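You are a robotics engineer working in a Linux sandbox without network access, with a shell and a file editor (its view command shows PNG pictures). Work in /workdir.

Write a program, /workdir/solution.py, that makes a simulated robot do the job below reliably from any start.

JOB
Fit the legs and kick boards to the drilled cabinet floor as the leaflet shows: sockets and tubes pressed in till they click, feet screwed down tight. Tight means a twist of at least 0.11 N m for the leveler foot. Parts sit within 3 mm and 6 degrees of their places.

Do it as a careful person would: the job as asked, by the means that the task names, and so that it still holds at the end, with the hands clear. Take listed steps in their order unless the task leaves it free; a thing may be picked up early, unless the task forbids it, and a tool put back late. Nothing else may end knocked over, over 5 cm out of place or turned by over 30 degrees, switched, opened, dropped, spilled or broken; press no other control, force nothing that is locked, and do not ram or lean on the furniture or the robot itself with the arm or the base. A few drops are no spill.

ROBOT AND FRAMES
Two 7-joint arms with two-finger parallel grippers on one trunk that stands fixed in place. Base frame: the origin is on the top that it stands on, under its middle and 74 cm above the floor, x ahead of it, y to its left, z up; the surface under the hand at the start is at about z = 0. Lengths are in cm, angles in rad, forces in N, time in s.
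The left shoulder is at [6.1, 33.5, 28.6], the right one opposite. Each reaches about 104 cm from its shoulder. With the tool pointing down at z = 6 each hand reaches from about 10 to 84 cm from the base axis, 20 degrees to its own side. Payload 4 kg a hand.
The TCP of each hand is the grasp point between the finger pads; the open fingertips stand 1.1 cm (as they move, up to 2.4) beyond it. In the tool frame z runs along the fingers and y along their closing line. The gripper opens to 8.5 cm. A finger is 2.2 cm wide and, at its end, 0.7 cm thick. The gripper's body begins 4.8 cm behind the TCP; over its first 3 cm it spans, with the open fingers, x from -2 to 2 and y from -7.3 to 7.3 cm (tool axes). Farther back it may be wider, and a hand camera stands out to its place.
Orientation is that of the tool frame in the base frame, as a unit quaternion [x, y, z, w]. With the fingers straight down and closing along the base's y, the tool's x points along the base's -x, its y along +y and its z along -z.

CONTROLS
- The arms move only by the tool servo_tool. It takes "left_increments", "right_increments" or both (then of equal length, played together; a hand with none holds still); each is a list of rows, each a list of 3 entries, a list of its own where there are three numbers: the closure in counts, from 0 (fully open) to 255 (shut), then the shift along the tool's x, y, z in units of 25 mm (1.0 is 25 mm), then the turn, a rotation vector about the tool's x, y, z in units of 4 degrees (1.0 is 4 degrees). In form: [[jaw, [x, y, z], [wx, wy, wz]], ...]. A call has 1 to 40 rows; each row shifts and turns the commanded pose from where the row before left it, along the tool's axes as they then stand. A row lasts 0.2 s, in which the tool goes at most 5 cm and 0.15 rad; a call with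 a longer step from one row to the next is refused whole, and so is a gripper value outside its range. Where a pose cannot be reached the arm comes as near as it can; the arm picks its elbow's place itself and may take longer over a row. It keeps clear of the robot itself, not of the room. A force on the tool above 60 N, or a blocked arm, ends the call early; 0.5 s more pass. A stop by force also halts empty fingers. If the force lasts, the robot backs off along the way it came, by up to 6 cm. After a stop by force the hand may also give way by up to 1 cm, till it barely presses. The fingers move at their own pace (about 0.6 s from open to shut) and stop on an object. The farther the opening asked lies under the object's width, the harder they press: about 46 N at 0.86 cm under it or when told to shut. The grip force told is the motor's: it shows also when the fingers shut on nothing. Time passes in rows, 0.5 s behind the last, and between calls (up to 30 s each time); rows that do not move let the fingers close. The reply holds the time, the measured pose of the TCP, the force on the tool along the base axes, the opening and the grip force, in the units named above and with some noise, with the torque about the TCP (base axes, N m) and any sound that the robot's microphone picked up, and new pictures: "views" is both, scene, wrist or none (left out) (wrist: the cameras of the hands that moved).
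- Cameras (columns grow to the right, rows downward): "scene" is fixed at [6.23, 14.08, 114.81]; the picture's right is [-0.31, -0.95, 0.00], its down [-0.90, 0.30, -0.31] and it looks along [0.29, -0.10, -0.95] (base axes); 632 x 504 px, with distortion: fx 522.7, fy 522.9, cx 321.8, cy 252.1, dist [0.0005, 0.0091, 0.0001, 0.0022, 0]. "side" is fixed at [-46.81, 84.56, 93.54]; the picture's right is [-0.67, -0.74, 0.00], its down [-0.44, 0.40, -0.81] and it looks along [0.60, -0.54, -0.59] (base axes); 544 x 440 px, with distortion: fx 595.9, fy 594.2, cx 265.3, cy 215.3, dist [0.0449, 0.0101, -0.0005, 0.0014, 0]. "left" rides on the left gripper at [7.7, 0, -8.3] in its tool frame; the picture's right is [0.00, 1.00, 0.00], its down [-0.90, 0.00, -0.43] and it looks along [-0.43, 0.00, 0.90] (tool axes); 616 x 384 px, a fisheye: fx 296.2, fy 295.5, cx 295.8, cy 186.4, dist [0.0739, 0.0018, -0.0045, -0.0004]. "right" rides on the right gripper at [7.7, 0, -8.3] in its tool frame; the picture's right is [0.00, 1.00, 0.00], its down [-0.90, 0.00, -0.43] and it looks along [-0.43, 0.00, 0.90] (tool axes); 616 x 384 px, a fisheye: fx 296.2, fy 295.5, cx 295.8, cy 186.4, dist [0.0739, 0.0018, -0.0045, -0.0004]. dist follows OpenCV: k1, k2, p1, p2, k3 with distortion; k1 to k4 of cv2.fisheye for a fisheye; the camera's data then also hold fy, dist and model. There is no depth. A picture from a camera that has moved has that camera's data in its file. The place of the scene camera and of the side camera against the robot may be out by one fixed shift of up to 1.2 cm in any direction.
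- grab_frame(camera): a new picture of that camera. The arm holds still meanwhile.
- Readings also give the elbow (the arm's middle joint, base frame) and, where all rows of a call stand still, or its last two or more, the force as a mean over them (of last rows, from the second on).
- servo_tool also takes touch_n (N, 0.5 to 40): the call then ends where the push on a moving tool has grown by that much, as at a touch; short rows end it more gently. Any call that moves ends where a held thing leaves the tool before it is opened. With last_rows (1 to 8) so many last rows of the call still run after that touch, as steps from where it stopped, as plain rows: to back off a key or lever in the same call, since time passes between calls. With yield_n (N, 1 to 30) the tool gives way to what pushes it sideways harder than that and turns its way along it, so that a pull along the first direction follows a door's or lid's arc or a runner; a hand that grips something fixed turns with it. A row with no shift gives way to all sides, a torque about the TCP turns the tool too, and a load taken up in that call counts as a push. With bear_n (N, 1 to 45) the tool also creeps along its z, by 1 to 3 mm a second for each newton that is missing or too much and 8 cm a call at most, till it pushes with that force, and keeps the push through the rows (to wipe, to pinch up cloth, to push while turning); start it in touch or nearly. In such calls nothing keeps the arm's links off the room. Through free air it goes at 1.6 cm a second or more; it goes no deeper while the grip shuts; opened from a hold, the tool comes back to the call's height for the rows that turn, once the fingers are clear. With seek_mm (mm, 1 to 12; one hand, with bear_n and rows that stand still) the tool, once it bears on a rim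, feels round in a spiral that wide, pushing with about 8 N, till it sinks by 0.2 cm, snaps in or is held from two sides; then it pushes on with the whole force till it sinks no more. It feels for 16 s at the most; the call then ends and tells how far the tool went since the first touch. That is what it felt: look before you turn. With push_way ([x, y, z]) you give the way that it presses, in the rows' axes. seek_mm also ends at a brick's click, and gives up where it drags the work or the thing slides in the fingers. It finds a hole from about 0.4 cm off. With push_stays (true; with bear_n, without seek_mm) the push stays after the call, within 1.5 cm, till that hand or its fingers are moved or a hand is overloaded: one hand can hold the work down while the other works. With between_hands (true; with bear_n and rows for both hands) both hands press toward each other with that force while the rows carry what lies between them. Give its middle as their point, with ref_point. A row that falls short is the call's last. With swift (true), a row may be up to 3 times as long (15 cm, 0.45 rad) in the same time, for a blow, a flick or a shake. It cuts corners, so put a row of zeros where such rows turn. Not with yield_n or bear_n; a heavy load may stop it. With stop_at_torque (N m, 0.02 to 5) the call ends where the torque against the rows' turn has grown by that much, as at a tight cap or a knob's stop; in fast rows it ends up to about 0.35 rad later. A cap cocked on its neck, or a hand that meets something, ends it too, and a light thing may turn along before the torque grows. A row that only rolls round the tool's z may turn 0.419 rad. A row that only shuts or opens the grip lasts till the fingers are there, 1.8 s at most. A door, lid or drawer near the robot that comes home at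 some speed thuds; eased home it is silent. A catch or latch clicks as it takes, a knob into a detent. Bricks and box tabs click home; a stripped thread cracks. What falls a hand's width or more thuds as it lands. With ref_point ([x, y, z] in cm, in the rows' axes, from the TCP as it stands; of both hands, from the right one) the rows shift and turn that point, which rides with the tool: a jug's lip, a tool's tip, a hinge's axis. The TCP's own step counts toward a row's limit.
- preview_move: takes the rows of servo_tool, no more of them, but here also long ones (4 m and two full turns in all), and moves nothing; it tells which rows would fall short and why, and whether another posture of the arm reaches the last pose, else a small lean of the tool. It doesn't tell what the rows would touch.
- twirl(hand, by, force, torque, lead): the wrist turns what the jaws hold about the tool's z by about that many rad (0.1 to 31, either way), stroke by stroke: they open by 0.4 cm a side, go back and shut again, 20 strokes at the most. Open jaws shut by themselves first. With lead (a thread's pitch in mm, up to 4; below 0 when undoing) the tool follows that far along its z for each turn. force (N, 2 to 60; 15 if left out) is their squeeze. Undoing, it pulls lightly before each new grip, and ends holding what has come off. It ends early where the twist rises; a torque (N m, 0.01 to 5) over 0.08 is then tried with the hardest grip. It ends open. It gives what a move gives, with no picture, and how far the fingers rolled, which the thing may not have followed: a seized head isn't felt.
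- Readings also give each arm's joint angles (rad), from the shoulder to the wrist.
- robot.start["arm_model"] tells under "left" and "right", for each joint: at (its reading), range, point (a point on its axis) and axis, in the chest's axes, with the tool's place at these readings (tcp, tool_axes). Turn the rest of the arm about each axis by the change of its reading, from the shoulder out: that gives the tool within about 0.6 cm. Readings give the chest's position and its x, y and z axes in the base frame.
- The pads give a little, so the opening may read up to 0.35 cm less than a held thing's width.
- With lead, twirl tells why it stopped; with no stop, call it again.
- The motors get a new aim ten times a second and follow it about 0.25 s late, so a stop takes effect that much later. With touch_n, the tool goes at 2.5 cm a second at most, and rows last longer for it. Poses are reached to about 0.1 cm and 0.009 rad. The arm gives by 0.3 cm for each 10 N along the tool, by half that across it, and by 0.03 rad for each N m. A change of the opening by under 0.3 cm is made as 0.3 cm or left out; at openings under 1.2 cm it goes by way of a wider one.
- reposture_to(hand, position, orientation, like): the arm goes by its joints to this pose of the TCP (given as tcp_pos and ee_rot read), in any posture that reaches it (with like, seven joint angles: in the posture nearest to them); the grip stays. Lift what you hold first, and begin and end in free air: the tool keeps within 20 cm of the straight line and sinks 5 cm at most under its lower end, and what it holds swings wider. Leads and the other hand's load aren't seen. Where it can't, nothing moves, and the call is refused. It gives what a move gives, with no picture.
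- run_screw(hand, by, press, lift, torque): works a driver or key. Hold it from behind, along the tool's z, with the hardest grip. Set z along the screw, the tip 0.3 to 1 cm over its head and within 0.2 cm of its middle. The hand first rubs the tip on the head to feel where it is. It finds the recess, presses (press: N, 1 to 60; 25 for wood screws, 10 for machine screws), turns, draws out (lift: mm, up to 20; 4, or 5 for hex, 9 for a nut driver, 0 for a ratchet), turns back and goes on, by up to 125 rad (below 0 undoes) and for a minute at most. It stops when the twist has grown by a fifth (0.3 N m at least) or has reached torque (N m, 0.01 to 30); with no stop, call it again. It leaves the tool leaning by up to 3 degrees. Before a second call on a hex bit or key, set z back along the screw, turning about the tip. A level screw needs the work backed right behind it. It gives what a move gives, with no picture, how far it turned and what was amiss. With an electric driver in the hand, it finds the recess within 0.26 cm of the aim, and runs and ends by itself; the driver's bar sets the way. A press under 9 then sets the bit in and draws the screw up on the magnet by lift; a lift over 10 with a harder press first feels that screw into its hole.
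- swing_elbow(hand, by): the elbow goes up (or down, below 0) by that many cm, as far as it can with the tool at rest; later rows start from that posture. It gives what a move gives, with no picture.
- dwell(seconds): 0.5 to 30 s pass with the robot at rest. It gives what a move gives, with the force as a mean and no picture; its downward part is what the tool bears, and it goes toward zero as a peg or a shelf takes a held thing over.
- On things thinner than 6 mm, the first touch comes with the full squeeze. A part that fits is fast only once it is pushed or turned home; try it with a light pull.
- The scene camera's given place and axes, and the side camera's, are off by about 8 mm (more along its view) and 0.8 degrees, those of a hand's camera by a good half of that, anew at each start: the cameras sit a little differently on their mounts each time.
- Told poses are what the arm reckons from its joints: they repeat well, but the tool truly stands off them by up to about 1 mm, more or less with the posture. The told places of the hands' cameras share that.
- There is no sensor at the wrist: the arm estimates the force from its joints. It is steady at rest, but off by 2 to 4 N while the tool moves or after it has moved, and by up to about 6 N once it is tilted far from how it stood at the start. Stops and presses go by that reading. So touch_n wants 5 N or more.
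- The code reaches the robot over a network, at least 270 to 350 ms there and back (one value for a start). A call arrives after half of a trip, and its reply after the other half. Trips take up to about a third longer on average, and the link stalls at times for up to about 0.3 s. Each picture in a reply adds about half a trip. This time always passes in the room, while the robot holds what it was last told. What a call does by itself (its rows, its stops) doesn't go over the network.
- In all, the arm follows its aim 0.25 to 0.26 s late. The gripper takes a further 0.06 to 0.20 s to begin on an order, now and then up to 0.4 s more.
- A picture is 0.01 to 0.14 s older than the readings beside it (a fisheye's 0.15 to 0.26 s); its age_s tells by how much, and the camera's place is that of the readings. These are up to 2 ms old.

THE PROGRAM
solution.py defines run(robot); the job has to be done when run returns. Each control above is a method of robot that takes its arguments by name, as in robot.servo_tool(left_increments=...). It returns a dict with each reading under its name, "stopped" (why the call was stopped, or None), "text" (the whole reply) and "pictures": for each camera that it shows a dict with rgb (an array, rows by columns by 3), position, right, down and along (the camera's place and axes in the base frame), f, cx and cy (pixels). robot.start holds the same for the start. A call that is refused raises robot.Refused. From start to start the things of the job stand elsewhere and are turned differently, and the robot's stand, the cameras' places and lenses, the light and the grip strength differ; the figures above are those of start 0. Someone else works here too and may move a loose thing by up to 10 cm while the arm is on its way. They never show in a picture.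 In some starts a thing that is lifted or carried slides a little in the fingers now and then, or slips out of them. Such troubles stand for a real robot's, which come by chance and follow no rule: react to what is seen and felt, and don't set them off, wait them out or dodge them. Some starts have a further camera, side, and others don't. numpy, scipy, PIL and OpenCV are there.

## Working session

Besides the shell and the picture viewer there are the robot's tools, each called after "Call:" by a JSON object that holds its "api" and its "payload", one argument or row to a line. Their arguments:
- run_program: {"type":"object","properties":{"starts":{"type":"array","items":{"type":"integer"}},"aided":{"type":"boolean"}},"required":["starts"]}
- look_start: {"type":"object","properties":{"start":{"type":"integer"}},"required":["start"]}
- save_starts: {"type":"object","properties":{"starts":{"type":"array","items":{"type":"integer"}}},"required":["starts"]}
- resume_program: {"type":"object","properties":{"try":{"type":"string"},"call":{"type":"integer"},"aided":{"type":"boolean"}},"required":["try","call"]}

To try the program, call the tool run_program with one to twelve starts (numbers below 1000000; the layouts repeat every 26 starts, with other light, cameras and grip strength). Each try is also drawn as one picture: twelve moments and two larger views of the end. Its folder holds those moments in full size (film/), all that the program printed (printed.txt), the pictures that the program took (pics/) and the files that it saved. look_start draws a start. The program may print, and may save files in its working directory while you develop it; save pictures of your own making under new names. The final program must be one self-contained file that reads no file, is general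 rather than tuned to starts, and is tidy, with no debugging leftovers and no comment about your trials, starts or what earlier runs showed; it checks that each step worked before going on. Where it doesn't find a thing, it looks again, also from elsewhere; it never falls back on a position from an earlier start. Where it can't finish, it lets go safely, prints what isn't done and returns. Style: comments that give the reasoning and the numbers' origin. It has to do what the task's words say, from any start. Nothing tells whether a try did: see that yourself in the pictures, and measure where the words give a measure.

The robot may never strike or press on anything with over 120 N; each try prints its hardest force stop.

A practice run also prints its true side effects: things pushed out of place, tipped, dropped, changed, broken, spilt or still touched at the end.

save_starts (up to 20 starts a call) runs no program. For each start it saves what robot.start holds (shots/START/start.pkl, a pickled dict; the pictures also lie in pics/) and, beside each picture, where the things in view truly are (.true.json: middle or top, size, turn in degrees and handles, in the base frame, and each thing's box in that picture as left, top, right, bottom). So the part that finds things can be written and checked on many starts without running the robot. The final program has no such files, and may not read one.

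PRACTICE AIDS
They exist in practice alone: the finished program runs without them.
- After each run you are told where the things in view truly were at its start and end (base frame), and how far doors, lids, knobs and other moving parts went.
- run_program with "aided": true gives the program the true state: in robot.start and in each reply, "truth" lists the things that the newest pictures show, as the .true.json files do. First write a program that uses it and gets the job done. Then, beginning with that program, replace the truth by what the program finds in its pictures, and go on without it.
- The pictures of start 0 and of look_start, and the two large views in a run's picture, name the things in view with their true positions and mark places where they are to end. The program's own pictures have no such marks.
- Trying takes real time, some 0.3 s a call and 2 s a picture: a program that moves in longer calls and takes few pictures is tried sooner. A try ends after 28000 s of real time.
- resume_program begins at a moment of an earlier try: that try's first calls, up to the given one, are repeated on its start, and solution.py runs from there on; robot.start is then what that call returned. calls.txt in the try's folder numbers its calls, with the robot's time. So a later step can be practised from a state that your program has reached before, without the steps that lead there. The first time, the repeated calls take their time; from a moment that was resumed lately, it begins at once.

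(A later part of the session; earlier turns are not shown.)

View /workdir/v/s0_scene.png

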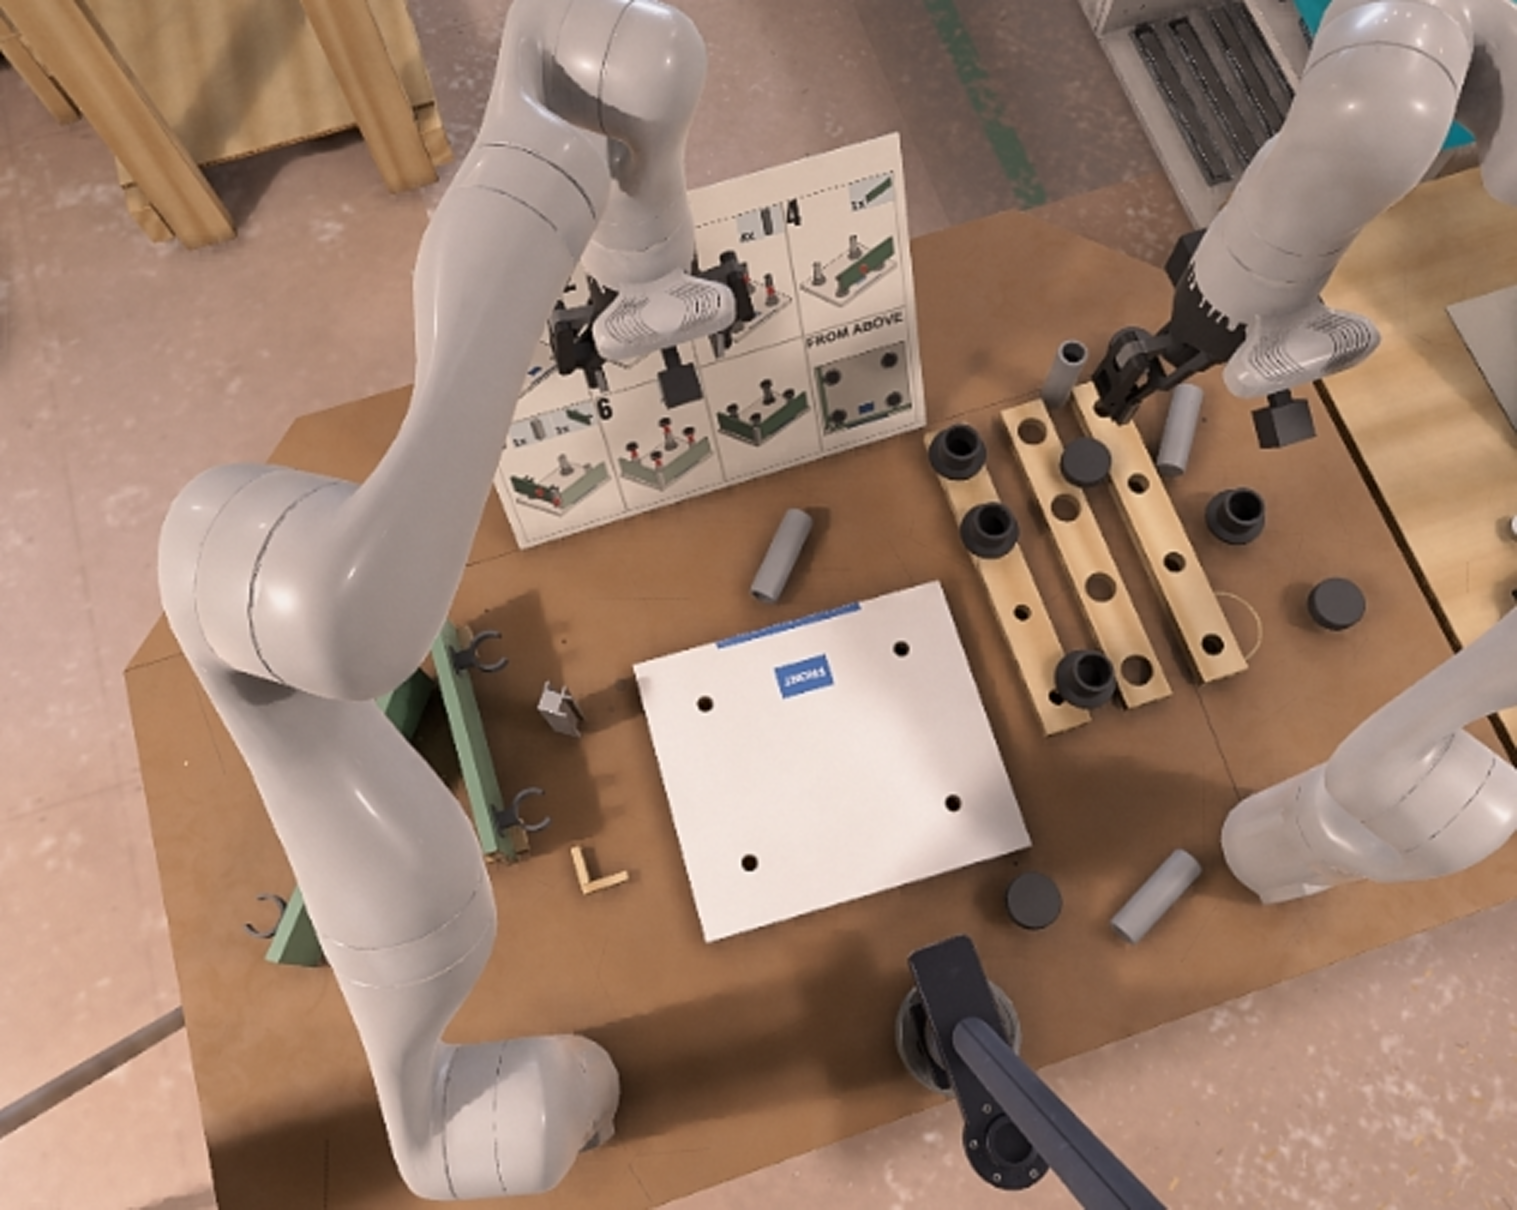

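View /workdir/v/leaf.png

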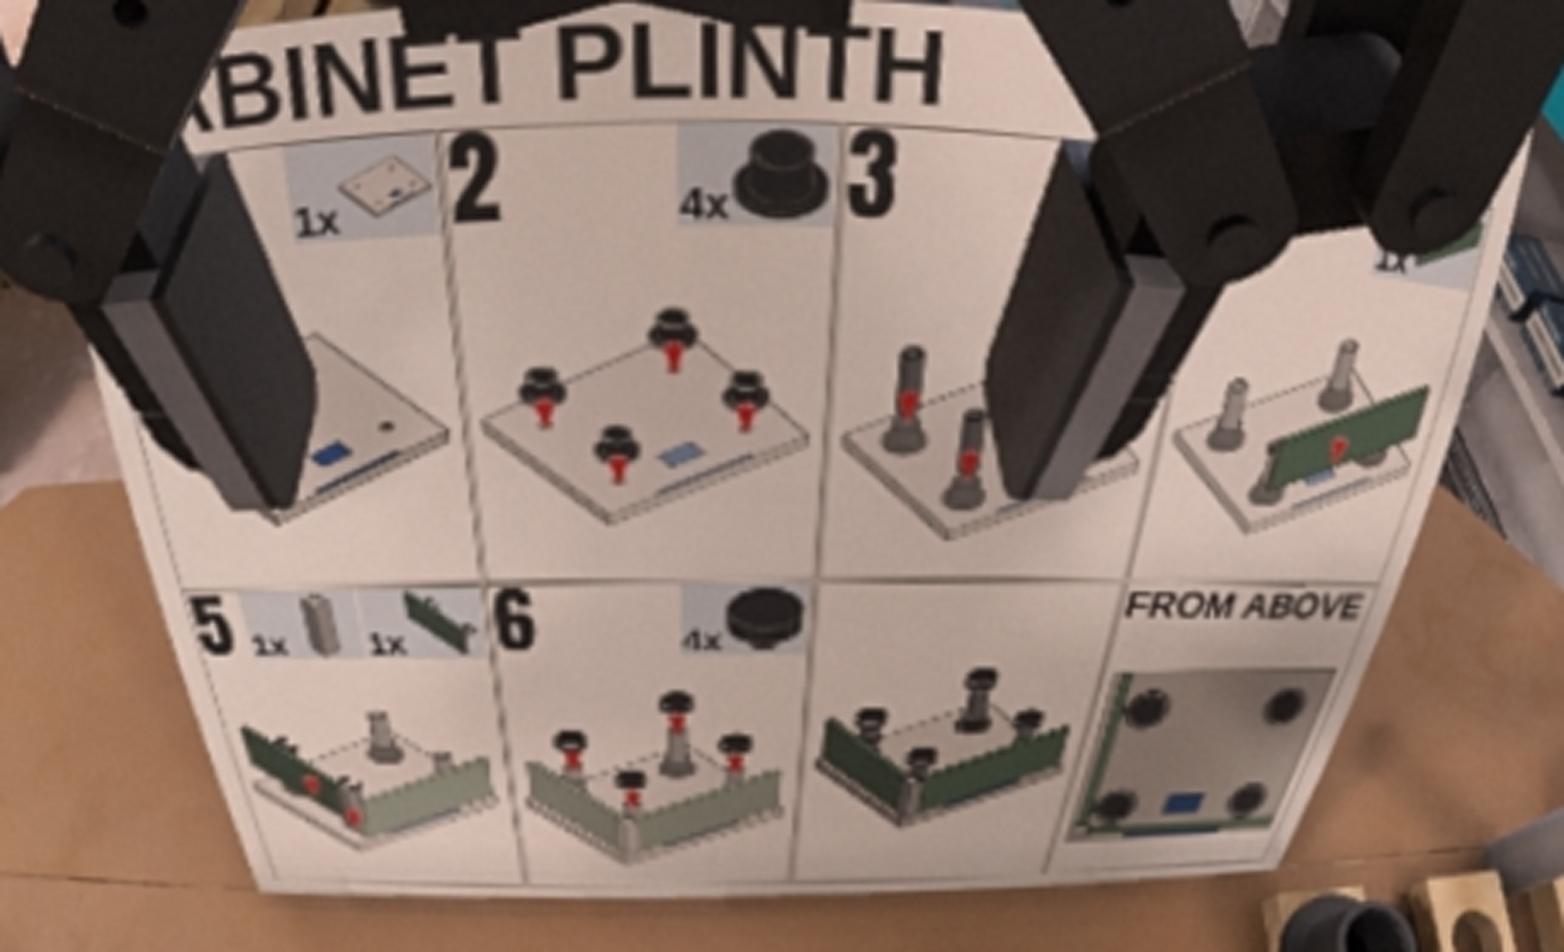

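View /workdir/v/s0_side.png

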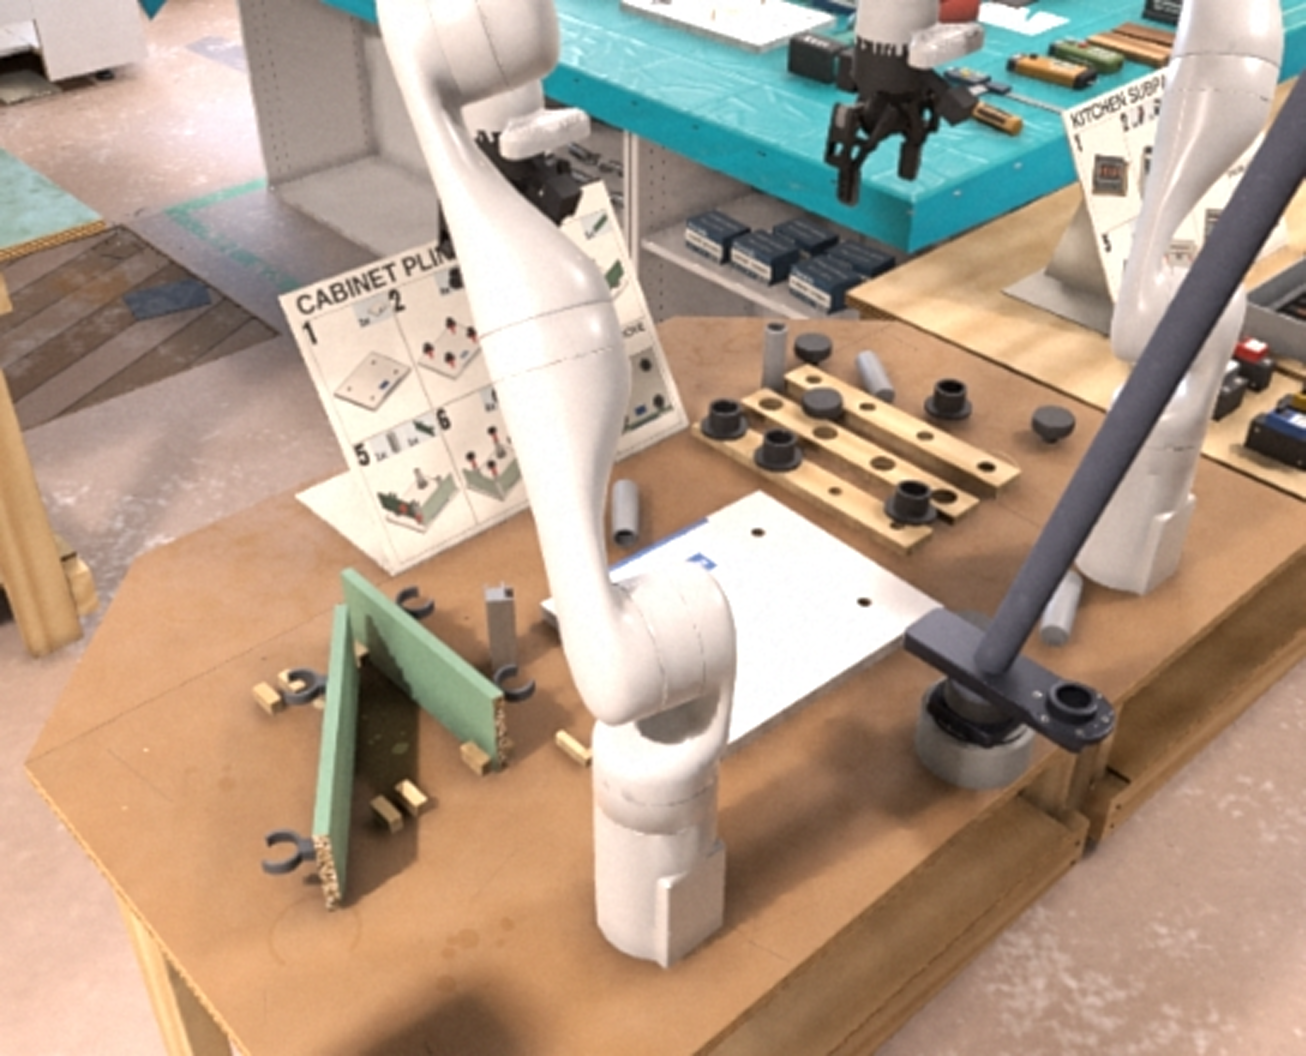

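View /workdir/v/s0_right.png

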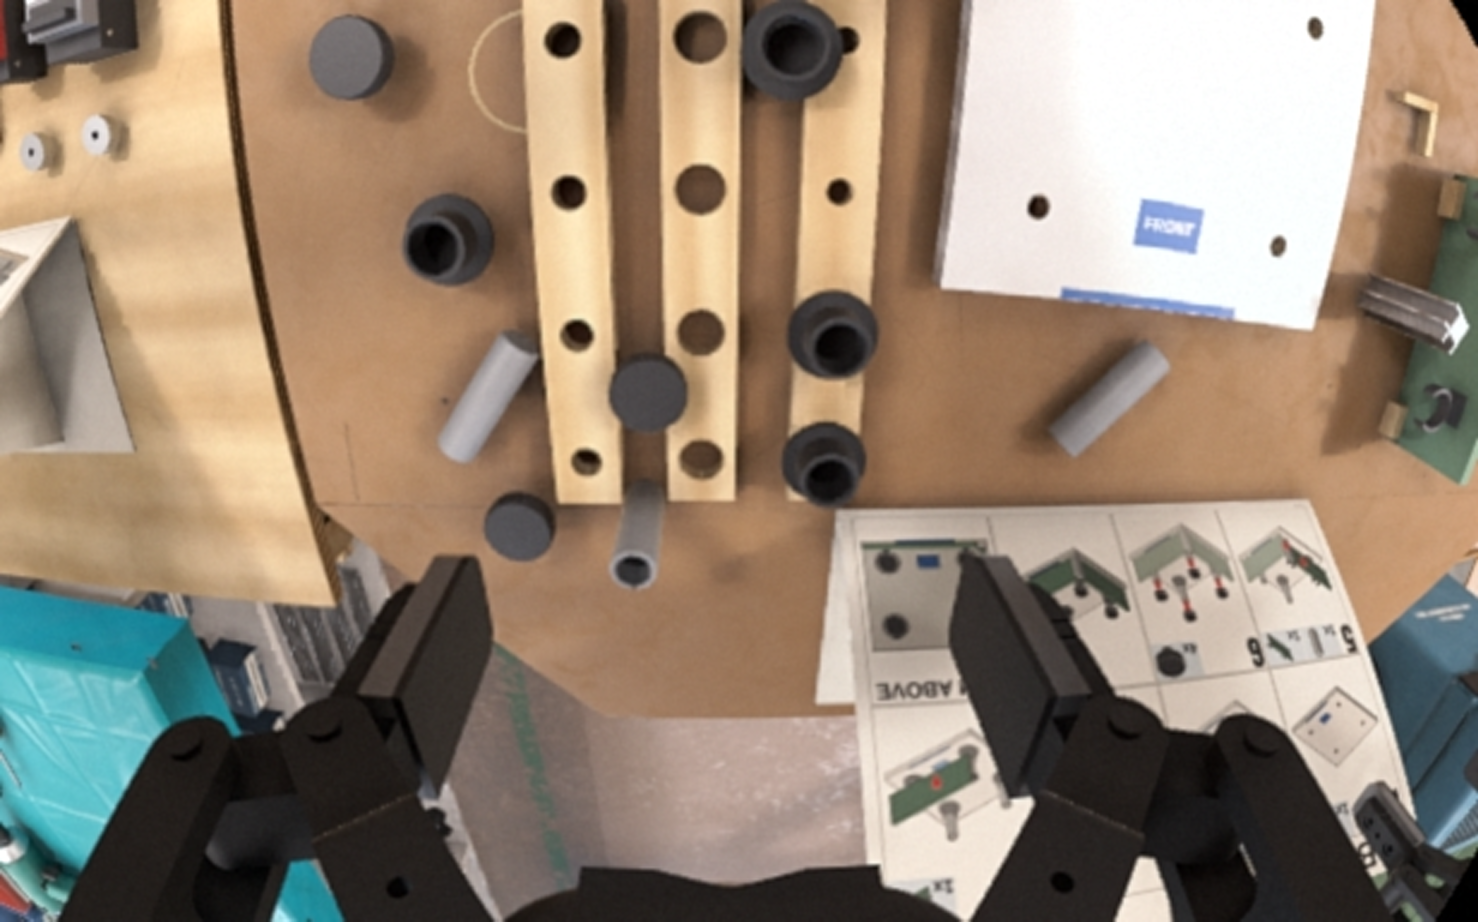

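```bash
cd /workdir; cat > survey.py <<'E'
import pickle,cv2,numpy as np,json,glob,os
for i in range(26):
    s=pickle.load(open(f'shots/{i}/start.pkl','rb'))
    th={}
    for f in glob.glob(f'shots/{i}/pics/*.true.json'):
        for t in json.load(open(f))['things']:
            th[(t['name'],tuple(t['centre']))]=t
    print('== start',i,list(s['pictures']),'L',s['left_tcp_pos'],'R',s['right_tcp_pos'],'chest',s['chest position'], len(th))
    for k in sorted(th):
        t=th[k]; print('   ',t['name'].replace('leveler ',''),t['centre'],'yaw',t['yaw'],'tilt',t['tilt'],t['foot_top_z'], t['size'] if 'lev' not in t['name'] or i<3 else '', {a:b for a,b in t.items() if a not in('name','centre','yaw','tilt','foot_top_z','size','box')} or '')
E
python3 survey.py | head -230
```

```text
== start 0 ['scene', 'right', 'left', 'side'] L [53.85, 7.58, 30.16] R [37.43, -26.71, 34.04] chest [-0.02, -0.01, 28.59] 16
    corner connector [36.9, 23.9, 4.5] yaw -124.0 tilt 0 [0.0, 9.0] [2.6, 2.6, 9.0] 
    drilled cabinet floor [26.2, 2.4, 0.9] yaw 88.0 tilt 0 [0.0, 1.8] [30.0, 26.0, 1.8] 
    foot [8.2, -10.1, 1.7] yaw -164.0 tilt 0 [0.0, 3.4] [4.8, 4.8, 3.4] 
    foot [24.5, -47.3, 1.7] yaw 69.0 tilt 0 [0.0, 3.4] [4.8, 4.8, 3.4] 
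    foot [45.2, -30.8, 1.7] yaw 144.0 tilt 4 [-0.2, 3.6] [4.8, 4.8, 3.4] 
    foot [55.0, -39.9, 1.7] yaw -106.0 tilt 0 [0.0, 3.4] [4.8, 4.8, 3.4] 
    socket [25.3, -22.6, 2.2] yaw 46.0 tilt 4 [-0.1, 4.6] [5.6, 5.6, 4.2] 
    socket [35.7, -42.6, 2.1] yaw 89.0 tilt 0 [0.0, 4.2] [5.6, 5.6, 4.2] 
    socket [41.8, -19.5, 2.3] yaw -90.0 tilt 0 [0.2, 4.4] [5.6, 5.6, 4.2] 
    socket [50.4, -19.5, 2.3] yaw -90.0 tilt 0 [0.2, 4.4] [5.6, 5.6, 4.2] 
    tube [5.1, -20.8, 1.4] yaw -64.0 tilt 90 [0.0, 2.8] [2.8, 2.8, 9.1] 
    tube [45.8, 0.3, 1.4] yaw 138.0 tilt 90 [0.0, 2.8] [2.8, 2.8, 9.1] 
    tube [45.9, -41.3, 1.4] yaw -36.0 tilt 90 [0.0, 2.8] [2.8, 2.8, 9.1] 
    tube [53.8, -31.4, 4.6] yaw 49.0 tilt 0 [0.0, 9.1] [2.8, 2.8, 9.1] 
    long kick board [35.4, 45.5, 4.5] yaw -36.0 tilt 0 [0.0, 9.0] [27.2, 5.9, 9.0] 
    short kick board [37.5, 30.2, 4.5] yaw 180.0 tilt 0 [0.0, 9.0] [23.2, 5.9, 9.0] 
== start 1 ['scene', 'right', 'left', 'side'] L [45.73, 4.61, 24.36] R [48.38, -45.48, 33.97] chest [-0.01, 0.0, 28.61] 16
    corner connector [18.7, 20.6, 4.5] yaw -137.0 tilt 0 [0.0, 9.0] [2.6, 2.6, 9.0] 
    drilled cabinet floor [36.4, 7.0, 0.9] yaw -93.0 tilt 0 [0.0, 1.8] [30.0, 26.0, 1.8] 
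    foot [12.4, -22.0, 1.7] yaw -3.0 tilt 0 [0.0, 3.4] [4.8, 4.8, 3.4] 
    foot [25.8, -24.2, 1.7] yaw 178.0 tilt 0 [0.0, 3.4] [4.8, 4.8, 3.4] 
    foot [42.9, -38.5, 1.8] yaw 176.0 tilt 5 [-0.2, 3.7] [4.8, 4.8, 3.4] 
    foot [48.5, -46.1, 1.7] yaw -115.0 tilt 0 [0.0, 3.4] [4.8, 4.8, 3.4] 
    socket [12.5, -10.3, 2.1] yaw -115.0 tilt 0 [0.0, 4.2] [5.6, 5.6, 4.2] 
    socket [33.2, -19.5, 2.3] yaw -90.0 tilt 0 [0.2, 4.4] [5.6, 5.6, 4.2] 
    socket [41.8, -19.5, 2.3] yaw -90.0 tilt 0 [0.2, 4.4] [5.6, 5.6, 4.2] 
    socket [50.4, -19.5, 2.3] yaw -90.0 tilt 0 [0.2, 4.4] [5.6, 5.6, 4.2] 
    tube [1.9, -11.9, 1.4] yaw 35.0 tilt 90 [0.0, 2.8] [2.8, 2.8, 9.1] 
    tube [12.0, 3.6, 1.4] yaw 23.0 tilt 90 [0.0, 2.8] [2.8, 2.8, 9.1] 
    tube [17.3, -40.4, 1.4] yaw 23.0 tilt 90 [0.0, 2.8] [2.8, 2.8, 9.1] 
    tube [29.8, -44.5, 1.4] yaw 19.0 tilt 90 [0.0, 2.8] [2.8, 2.8, 9.1] 
    long kick board [41.5, 49.2, 4.5] yaw 39.0 tilt 0 [0.0, 9.0] [27.2, 5.9, 9.0] 
    short kick board [43.4, 29.2, 4.5] yaw 4.0 tilt 0 [0.0, 9.0] [23.2, 5.9, 9.0] 
== start 2 ['scene', 'right', 'left', 'side'] L [54.02, -5.99, 30.13] R [45.58, -41.01, 32.73] chest [0.01, 0.02, 28.57] 16
    corner connector [15.8, -10.3, 4.5] yaw -8.0 tilt 0 [0.0, 9.0] [2.6, 2.6, 9.0] 
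    drilled cabinet floor [37.1, 7.9, 0.9] yaw 177.0 tilt 0 [0.0, 1.8] [30.0, 26.0, 1.8] 
    foot [18.6, -30.2, 1.7] yaw -120.0 tilt 0 [0.0, 3.4] [4.8, 4.8, 3.4] 
    foot [39.2, -38.5, 1.8] yaw 2.0 tilt 6 [-0.2, 3.7] [4.8, 4.8, 3.4] 
    foot [41.0, -31.2, 1.7] yaw 163.0 tilt 5 [-0.2, 3.7] [4.8, 4.8, 3.4] 
    foot [52.5, -24.0, 1.7] yaw 71.0 tilt 0 [0.0, 3.4] [4.8, 4.8, 3.4] 
    socket [13.3, 14.3, 2.1] yaw -91.0 tilt 0 [0.0, 4.2] [5.6, 5.6, 4.2] 
    socket [18.4, -17.9, 2.1] yaw -141.0 tilt 0 [0.0, 4.2] [5.6, 5.6, 4.2] 
    socket [41.8, -19.5, 2.3] yaw -90.0 tilt 0 [0.2, 4.4] [5.6, 5.6, 4.2] 
    socket [47.7, -42.8, 2.1] yaw -64.0 tilt 0 [0.0, 4.2] [5.6, 5.6, 4.2] 
    tube [22.1, -41.4, 1.4] yaw -137.0 tilt 90 [0.0, 2.8] [2.8, 2.8, 9.1] 
    tube [26.5, -14.3, 1.4] yaw -159.0 tilt 90 [0.0, 2.8] [2.8, 2.8, 9.1] 
    tube [33.2, -27.5, 4.6] yaw -5.0 tilt 0 [0.0, 9.1] [2.8, 2.8, 9.1] 
    tube [36.5, -13.1, 1.4] yaw 136.0 tilt 90 [0.0, 2.8] [2.8, 2.8, 9.1] 
    long kick board [28.8, 47.8, 4.5] yaw 3.0 tilt 0 [0.0, 9.0] [27.2, 5.9, 9.0] 
    short kick board [35.8, 29.9, 4.5] yaw -10.0 tilt 0 [0.0, 9.0] [23.2, 5.9, 9.0] 
== start 3 ['scene', 'right', 'left', 'side'] L [37.57, -1.57, 33.83] R [44.34, -50.82, 24.22] chest [-0.0, 0.02, 28.59] 16
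    corner connector [16.6, 23.7, 4.5] yaw 9.0 tilt 0 [0.0, 9.0] [2.6, 2.6, 9.0] 
    drilled cabinet floor [36.8, -0.9, 0.9] yaw -84.0 tilt 0 [0.0, 1.8] [30.0, 26.0, 1.8] 
    foot [27.0, -31.2, 1.7] yaw 95.0 tilt 5 [-0.1, 3.6]  
    foot [32.9, -46.2, 1.7] yaw 28.0 tilt 0 [0.0, 3.4]  
    foot [33.2, -35.0, 1.9] yaw -90.0 tilt 0 [0.2, 3.6]  
    foot [50.4, -35.0, 1.9] yaw -90.0 tilt 0 [0.2, 3.6]  
    socket [7.1, -9.4, 2.1] yaw 90.0 tilt 0 [0.0, 4.2]  
    socket [42.9, -46.8, 2.1] yaw -29.0 tilt 0 [0.0, 4.2]  
    socket [43.3, -22.6, 2.3] yaw 76.0 tilt 0 [0.2, 4.4]  
    socket [55.7, -26.1, 2.1] yaw -105.0 tilt 29 [-1.3, 5.6]  
    tube [15.5, -39.3, 4.6] yaw -117.0 tilt 0 [0.0, 9.1]  
    tube [17.0, -33.4, 1.4] yaw 134.0 tilt 90 [0.0, 2.8]  
    tube [22.7, -45.7, 1.4] yaw -15.0 tilt 90 [0.0, 2.8]  
    tube [43.1, -38.7, 1.4] yaw -180.0 tilt 90 [0.0, 2.8]  
    long kick board [35.5, 48.4, 4.5] yaw -42.0 tilt 0 [0.0, 9.0] [27.2, 5.9, 9.0] 
    short kick board [38.7, 28.5, 4.5] yaw 18.0 tilt 0 [0.0, 9.0] [23.2, 5.9, 9.0] 
== start 4 ['scene', 'right', 'left', 'side'] L [44.47, 11.68, 31.16] R [41.87, -19.04, 34.07] chest [0.0, 0.0, 28.6] 16
    corner connector [16.0, 20.5, 4.5] yaw -70.0 tilt 0 [0.0, 9.0] [2.6, 2.6, 9.0] 
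    drilled cabinet floor [36.0, 20.1, 0.9] yaw -90.0 tilt 0 [0.0, 1.8] [30.0, 26.0, 1.8] 
    foot [33.2, -25.0, 1.9] yaw -90.0 tilt 0 [0.2, 3.6]  
    foot [41.8, -25.0, 1.9] yaw -90.0 tilt 0 [0.2, 3.6]  
    foot [44.2, -32.3, 1.7] yaw -99.0 tilt 0 [0.0, 3.4]  
    foot [54.0, -35.1, 1.7] yaw 89.0 tilt 0 [0.0, 3.4]  
    socket [8.3, -23.4, 2.1] yaw 12.0 tilt 0 [0.0, 4.2]  
    socket [16.6, -33.0, 2.1] yaw -40.0 tilt 0 [0.0, 4.2]  
    socket [47.4, -3.8, 2.1] yaw 177.0 tilt 0 [0.0, 4.2]  
    socket [55.4, -17.9, 2.1] yaw -14.0 tilt 5 [-0.2, 4.5]  
    tube [9.9, -12.1, 1.4] yaw 99.0 tilt 90 [0.0, 2.8]  
    tube [10.6, 3.7, 1.4] yaw -56.0 tilt 90 [0.0, 2.8]  
    tube [29.9, -13.7, 1.4] yaw -180.0 tilt 90 [0.0, 2.8]  
    tube [36.7, -34.4, 1.4] yaw -138.0 tilt 90 [0.0, 2.8]  
    long kick board [33.0, 55.8, 4.5] yaw -41.0 tilt 0 [0.0, 9.0] [27.2, 5.9, 9.0] 
    short kick board [37.5, 40.2, 4.5] yaw 180.0 tilt 0 [0.0, 9.0] [23.2, 5.9, 9.0] 
== start 5 ['scene', 'right', 'left', 'side'] L [50.69, 19.58, 24.61] R [44.89, -30.7, 30.49] chest [0.01, -0.0, 28.58] 16
    corner connector [35.7, 32.3, 4.5] yaw 59.0 tilt 0 [0.0, 9.0] [2.6, 2.6, 9.0] 
    drilled cabinet floor [36.5, 12.0, 0.9] yaw -93.0 tilt 0 [0.0, 1.8] [30.0, 26.0, 1.8] 
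    foot [6.7, 9.4, 1.7] yaw 37.0 tilt 0 [0.0, 3.4]  
    foot [13.5, -24.5, 1.7] yaw 70.0 tilt 0 [0.0, 3.4]  
    foot [32.4, -21.6, 1.8] yaw -9.0 tilt 6 [-0.2, 3.7]  
    foot [50.3, -33.3, 1.7] yaw 125.0 tilt 0 [0.0, 3.4]  
    socket [30.1, -13.1, 2.3] yaw 89.0 tilt 0 [0.2, 4.4]  
    socket [37.9, -30.9, 2.1] yaw -7.0 tilt 0 [0.0, 4.2]  
    socket [50.4, -9.5, 2.3] yaw -90.0 tilt 0 [0.2, 4.4]  
    socket [55.6, -20.5, 2.1] yaw -165.0 tilt 29 [-1.6, 5.9]  
    tube [14.6, -13.8, 1.4] yaw 4.0 tilt 90 [0.0, 2.8]  
    tube [17.6, 22.1, 1.4] yaw 79.0 tilt 90 [0.0, 2.8]  
    tube [27.7, -32.3, 1.4] yaw -26.0 tilt 90 [0.0, 2.8]  
    tube [41.8, -17.5, 4.6] yaw -90.0 tilt 0 [0.0, 9.1]  
    long kick board [45.9, 52.2, 4.5] yaw -170.0 tilt 0 [0.0, 9.0] [27.2, 5.9, 9.0] 
    short kick board [37.5, 40.2, 4.5] yaw 180.0 tilt 0 [0.0, 9.0] [23.2, 5.9, 9.0] 
== start 6 ['scene', 'right', 'left', 'side'] L [45.9, 29.09, 31.28] R [45.06, -9.33, 31.21] chest [-0.0, -0.0, 28.58] 16
    corner connector [16.4, 35.8, 4.5] yaw -161.0 tilt 0 [0.0, 9.0] [2.6, 2.6, 9.0] 
    drilled cabinet floor [38.1, 17.0, 0.9] yaw -97.0 tilt 0 [0.0, 1.8] [30.0, 26.0, 1.8] 
    foot [14.7, -14.3, 1.7] yaw -173.0 tilt 0 [0.0, 3.4]  
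    foot [23.2, -13.6, 1.7] yaw -135.0 tilt 0 [0.0, 3.4]  
    foot [33.2, -25.0, 1.9] yaw -90.0 tilt 0 [0.2, 3.6]  
    foot [52.9, -30.9, 1.7] yaw 103.0 tilt 0 [0.0, 3.4]  
    socket [12.8, -1.2, 2.1] yaw -69.0 tilt 0 [0.0, 4.2]  
    socket [33.8, -18.0, 2.3] yaw -179.0 tilt 0 [0.2, 4.4]  
    socket [41.8, -9.5, 2.3] yaw -90.0 tilt 0 [0.2, 4.4]  
    socket [49.9, -5.4, 2.1] yaw -177.0 tilt 29 [-1.3, 5.6]  
    tube [5.1, -22.1, 1.4] yaw -138.0 tilt 90 [0.0, 2.8]  
    tube [14.8, 9.6, 1.4] yaw -77.0 tilt 90 [0.0, 2.8]  
    tube [28.9, -34.0, 1.4] yaw 107.0 tilt 90 [0.0, 2.8]  
    tube [50.4, -17.5, 4.6] yaw -90.0 tilt 0 [0.0, 9.1]  
    long kick board [29.2, 52.8, 4.5] yaw 163.0 tilt 0 [0.0, 9.0] [27.2, 5.9, 9.0] 
    short kick board [37.5, 40.2, 4.5] yaw 180.0 tilt 0 [0.0, 9.0] [23.2, 5.9, 9.0] 
== start 7 ['scene', 'right', 'left', 'side'] L [54.1, -5.09, 33.15] R [41.89, -56.35, 31.34] chest [0.01, 0.01, 28.57] 16
    corner connector [43.7, 12.8, 4.5] yaw 17.0 tilt 0 [0.0, 9.0] [2.6, 2.6, 9.0] 
    drilled cabinet floor [29.0, -7.0, 0.9] yaw -2.0 tilt 0 [0.0, 1.8] [30.0, 26.0, 1.8] 
    foot [33.4, -40.8, 1.7] yaw -65.0 tilt 4 [-0.2, 3.6]  
    foot [44.5, -55.4, 1.7] yaw 62.0 tilt 0 [0.0, 3.4]  
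    foot [50.4, -45.0, 1.9] yaw -90.0 tilt 0 [0.2, 3.6]  
    foot [55.2, -57.2, 1.7] yaw -114.0 tilt 0 [0.0, 3.4]  
    socket [30.7, -57.2, 2.1] yaw 167.0 tilt 0 [0.0, 4.2]  
    socket [33.2, -29.5, 2.3] yaw -90.0 tilt 0 [0.2, 4.4]  
    socket [41.8, -29.5, 2.3] yaw -90.0 tilt 0 [0.2, 4.4]  
    socket [50.4, -29.5, 2.3] yaw -90.0 tilt 0 [0.2, 4.4]  
    tube [16.9, -28.1, 1.4] yaw 134.0 tilt 90 [0.0, 2.8]  
    tube [18.9, -36.0, 1.4] yaw 56.0 tilt 90 [0.0, 2.8]  
    tube [20.4, -41.7, 4.6] yaw 92.0 tilt 0 [0.0, 9.1]  
    tube [50.4, -37.5, 4.6] yaw -90.0 tilt 0 [0.0, 9.1]  
    long kick board [31.9, 37.0, 4.5] yaw -143.0 tilt 0 [0.0, 9.0] [27.2, 5.9, 9.0] 
    short kick board [37.5, 20.2, 4.5] yaw 180.0 tilt 0 [0.0, 9.0] [23.2, 5.9, 9.0] 
== start 8 ['scene', 'right', 'left', 'side'] L [54.23, -3.64, 30.31] R [50.77, -55.52, 24.23] chest [0.0, 0.01, 28.58] 16
    corner connector [35.8, -27.1, 4.5] yaw 41.0 tilt 0 [0.0, 9.0] [2.6, 2.6, 9.0] 
    drilled cabinet floor [28.9, -4.4, 0.9] yaw -48.0 tilt 0 [0.0, 1.8] [30.0, 26.0, 1.8] 
    foot [35.2, -56.1, 1.7] yaw 172.0 tilt 0 [0.0, 3.4]  
    foot [36.8, -45.0, 1.7] yaw -150.0 tilt 0 [0.0, 3.4]  
    foot [68.3, -29.5, 1.7] yaw 55.0 tilt 4 [-0.1, 3.6]  
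    foot [70.2, -20.7, 1.7] yaw -20.0 tilt 5 [-0.2, 3.7]  
    socket [8.6, -16.0, 2.1] yaw -173.0 tilt 0 [0.0, 4.2]  
    socket [18.6, -39.6, 2.1] yaw 167.0 tilt 0 [0.0, 4.2]  
    socket [52.5, -24.4, 2.3] yaw 46.0 tilt 0 [0.2, 4.4]  
    socket [56.5, -13.5, 2.3] yaw -45.0 tilt 0 [0.2, 4.4]  
    tube [26.1, -31.1, 1.4] yaw 31.0 tilt 90 [0.0, 2.8]  
    tube [42.5, -19.6, 1.4] yaw 137.0 tilt 90 [-0.3, 3.1]  
    tube [50.0, -31.3, 4.6] yaw -45.0 tilt 0 [0.0, 9.1]  
    tube [55.0, -47.2, 1.4] yaw -84.0 tilt 90 [0.0, 2.8]  
    long kick board [5.5, 19.2, 4.5] yaw -135.0 tilt 0 [0.0, 9.0] [27.2, 5.9, 9.0] 
    short kick board [13.7, 13.4, 4.5] yaw 54.0 tilt 0 [0.0, 9.0] [23.2, 5.9, 9.0] 
== start 9 ['scene', 'right', 'left', 'side'] L [43.77, 14.1, 29.74] R [45.92, -29.07, 27.16] chest [0.01, -0.0, 28.58] 16
    corner connector [8.4, 16.4, 4.5] yaw 133.0 tilt 0 [0.0, 9.0] [2.6, 2.6, 9.0] 
    drilled cabinet floor [32.2, 21.4, 0.9] yaw -79.0 tilt 0 [0.0, 1.8] [30.0, 26.0, 1.8] 
    foot [8.8, 6.1, 1.7] yaw -45.0 tilt 0 [0.0, 3.4]  
    foot [12.4, -23.0, 1.7] yaw -165.0 tilt 0 [0.0, 3.4]  
    foot [24.3, -32.8, 1.7] yaw -101.0 tilt 0 [0.0, 3.4]  
    foot [29.7, -16.2, 1.7] yaw -133.0 tilt 5 [-0.2, 3.7]  
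    socket [5.1, -14.5, 2.1] yaw -91.0 tilt 0 [0.0, 4.2]  
    socket [19.6, -4.5, 2.3] yaw -90.0 tilt 0 [0.2, 4.4]  
    socket [36.8, -4.5, 2.3] yaw -90.0 tilt 0 [0.2, 4.4]  
    socket [45.4, -4.5, 2.3] yaw -90.0 tilt 0 [0.2, 4.4]  
    tube [28.7, -8.5, 4.6] yaw 103.0 tilt 0 [0.0, 9.1]  
    tube [35.5, -29.7, 1.4] yaw 173.0 tilt 90 [0.0, 2.8]  
    tube [45.4, -12.5, 4.6] yaw -90.0 tilt 0 [0.0, 9.1]  
    tube [49.2, -26.3, 1.4] yaw -52.0 tilt 90 [0.0, 2.8]  
    long kick board [32.5, 54.7, 4.5] yaw 180.0 tilt 0 [0.0, 9.0] [27.2, 5.9, 9.0] 
    short kick board [32.5, 45.2, 4.5] yaw 180.0 tilt 0 [0.0, 9.0] [23.2, 5.9, 9.0] 
== start 10 ['scene', 'right', 'left', 'side'] L [54.3, 1.9, 28.59] R [38.29, -38.59, 34.0] chest [-0.01, -0.02, 28.58] 16
    corner connector [11.2, 7.2, 4.5] yaw -107.0 tilt 0 [0.0, 9.0] [2.6, 2.6, 9.0] 
    drilled cabinet floor [37.9, 5.1, 0.9] yaw -95.0 tilt 0 [0.0, 1.8] [30.0, 26.0, 1.8] 
    foot [18.4, -36.1, 1.7] yaw -163.0 tilt 0 [0.0, 3.4]  
    foot [23.7, -45.7, 1.7] yaw 81.0 tilt 0 [0.0, 3.4]  
    foot [44.9, -44.2, 1.7] yaw -176.0 tilt 0 [0.0, 3.4]  
    foot [55.0, -38.2, 1.7] yaw -89.0 tilt 5 [-0.2, 3.7]  
    socket [16.1, -12.0, 2.1] yaw -26.0 tilt 0 [0.0, 4.2]  
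    socket [25.3, -24.4, 2.2] yaw 13.0 tilt 6 [-0.3, 4.7]  
    socket [33.2, -19.5, 2.3] yaw -90.0 tilt 0 [0.2, 4.4]  
    socket [45.5, -22.7, 2.3] yaw -71.0 tilt 0 [0.2, 4.4]  
    tube [3.7, -16.9, 1.4] yaw 74.0 tilt 90 [0.0, 2.8]  
    tube [18.6, -1.5, 1.4] yaw -78.0 tilt 90 [0.0, 2.8]  
    tube [33.6, -49.1, 1.4] yaw 42.0 tilt 90 [0.0, 2.8]  
    tube [56.0, -28.4, 1.4] yaw -10.0 tilt 90 [0.0, 2.8]  
    long kick board [47.9, 41.6, 4.5] yaw -4.0 tilt 0 [0.0, 9.0] [27.2, 5.9, 9.0] 
    short kick board [40.1, 29.9, 4.5] yaw 15.0 tilt 0 [0.0, 9.0] [23.2, 5.9, 9.0] 
== start 11 ['scene', 'right', 'left', 'side'] L [53.94, -6.39, 32.06] R [41.77, -62.57, 25.83] chest [-0.01, 0.01, 28.59] 16
    corner connector [31.1, 9.8, 4.5] yaw -73.0 tilt 0 [0.0, 9.0] [2.6, 2.6, 9.0] 
    drilled cabinet floor [28.9, -9.1, 0.9] yaw -88.0 tilt 0 [0.0, 1.8] [30.0, 26.0, 1.8] 
    foot [31.8, -38.0, 1.7] yaw -55.0 tilt 0 [0.0, 3.4]  
    foot [32.6, -48.6, 1.7] yaw 96.0 tilt 5 [-0.2, 3.7]  
    foot [34.5, -58.4, 1.7] yaw -140.0 tilt 0 [0.0, 3.4]  
    foot [44.5, -55.4, 1.7] yaw 153.0 tilt 0 [0.0, 3.4]  
    socket [-8.6, -16.1, 2.1] yaw -163.0 tilt 0 [0.0, 4.2]  
    socket [20.7, -32.6, 2.2] yaw -106.0 tilt 6 [-0.2, 4.6]  
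    socket [31.8, -29.5, 2.3] yaw -90.0 tilt 0 [0.2, 4.4]  
    socket [40.4, -29.5, 2.3] yaw -90.0 tilt 0 [0.2, 4.4]  
    tube [1.6, -16.6, 1.4] yaw -54.0 tilt 90 [0.0, 2.8]  
    tube [2.9, -43.4, 1.4] yaw 132.0 tilt 90 [0.0, 2.8]  
    tube [15.4, -59.2, 1.4] yaw 132.0 tilt 90 [0.0, 2.8]  
    tube [46.2, -38.4, 1.4] yaw -14.0 tilt 90 [-0.2, 3.1]  
    long kick board [25.5, 28.4, 4.5] yaw 3.0 tilt 0 [0.0, 9.0] [27.2, 5.9, 9.0] 
    short kick board [27.5, 20.2, 4.5] yaw 180.0 tilt 0 [0.0, 9.0] [23.2, 5.9, 9.0] 
== start 12 ['scene', 'right', 'left', 'side'] L [54.3, 2.64, 31.04] R [53.81, -41.7, 26.25] chest [-0.0, -0.01, 28.59] 16
    corner connector [10.9, 19.1, 4.5] yaw 37.0 tilt 0 [0.0, 9.0] [2.6, 2.6, 9.0] 
    drilled cabinet floor [31.6, 6.5, 0.9] yaw -85.0 tilt 0 [0.0, 1.8] [30.0, 26.0, 1.8] 
    foot [-0.1, -22.9, 1.7] yaw 157.0 tilt 0 [0.0, 3.4]  
    foot [11.3, -1.5, 1.7] yaw -157.0 tilt 0 [0.0, 3.4]  
    foot [15.4, -35.6, 1.8] yaw 91.0 tilt 6 [-0.2, 3.7]  
    foot [35.9, -39.7, 1.7] yaw -28.0 tilt 0 [0.0, 3.4]  
    socket [16.0, -45.8, 2.1] yaw 62.0 tilt 0 [0.0, 4.2]  
    socket [22.3, -15.1, 2.1] yaw -5.0 tilt 29 [-1.3, 5.6]  
    socket [36.8, -19.5, 2.3] yaw -90.0 tilt 0 [0.2, 4.4]  
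    socket [36.9, -27.7, 2.3] yaw -167.0 tilt 0 [0.2, 4.4]  
    tube [12.6, -15.7, 1.4] yaw -2.0 tilt 90 [0.0, 2.8]  
    tube [19.6, -27.5, 4.6] yaw -90.0 tilt 0 [0.0, 9.1]  
    tube [44.3, -45.3, 1.4] yaw -28.0 tilt 90 [0.0, 2.8]  
    tube [45.4, -27.5, 4.6] yaw -90.0 tilt 0 [0.0, 9.1]  
    long kick board [31.1, 49.1, 4.5] yaw -44.0 tilt 0 [0.0, 9.0] [27.2, 5.9, 9.0] 
    short kick board [32.5, 30.2, 4.5] yaw 180.0 tilt 0 [0.0, 9.0] [23.2, 5.9, 9.0] 
== start 13 ['scene', 'right', 'left', 'side'] L [54.2, -3.74, 31.1] R [48.01, -51.83, 31.64] chest [-0.0, -0.0, 28.57] 16
    corner connector [32.0, 11.8, 4.5] yaw 76.0 tilt 0 [0.0, 9.0] [2.6, 2.6, 9.0] 
    drilled cabinet floor [38.3, -7.8, 0.9] yaw -91.0 tilt 0 [0.0, 1.8] [30.0, 26.0, 1.8] 
    foot [24.6, -37.4, 1.7] yaw -24.0 tilt 0 [0.0, 3.4]  
    foot [26.2, -52.0, 1.7] yaw -14.0 tilt 0 [0.0, 3.4]  
    foot [36.5, -51.2, 1.7] yaw -176.0 tilt 0 [0.0, 3.4]  
    foot [55.4, -40.4, 1.7] yaw 160.0 tilt 0 [0.0, 3.4]  
    socket [11.5, -8.6, 2.1] yaw 132.0 tilt 0 [0.0, 4.2]  
    socket [12.6, -50.2, 2.1] yaw 133.0 tilt 0 [0.0, 4.2]  
```

```bash
cd /workdir; python3 -c "
import pickle,cv2,numpy as np
ims=[cv2.cvtColor(pickle.load(open(f'shots/{i}/start.pkl','rb'))['pictures']['scene']['rgb'],cv2.COLOR_RGB2BGR) for i in range(26)]
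print([im.shape for im in ims])
ims=[cv2.resize(im,(632,504)) for im in ims]
for i,im in enumerate(ims): cv2.putText(im,str(i),(5,30),0,1,(0,0,255),2)
ims+= [ims[0]*0]*4
for k in range(5):
    g=ims[k*6:k*6+6]
    cv2.imwrite(f'v/m{k}.png',np.vstack([np.hstack(g[:3]),np.hstack(g[3:])]))
"
```

```text
[(504, 632, 3), (504, 632, 3), (504, 632, 3), (504, 632, 3), (504, 632, 3), (504, 632, 3), (504, 632, 3), (504, 632, 3), (504, 632, 3), (504, 632, 3), (504, 632, 3), (504, 632, 3), (504, 632, 3), (504, 632, 3), (504, 632, 3), (504, 632, 3), (504, 632, 3), (504, 632, 3), (504, 632, 3), (504, 632, 3), (504, 632, 3), (504, 632, 3), (504, 632, 3), (504, 632, 3), (504, 632, 3), (504, 632, 3)]
```

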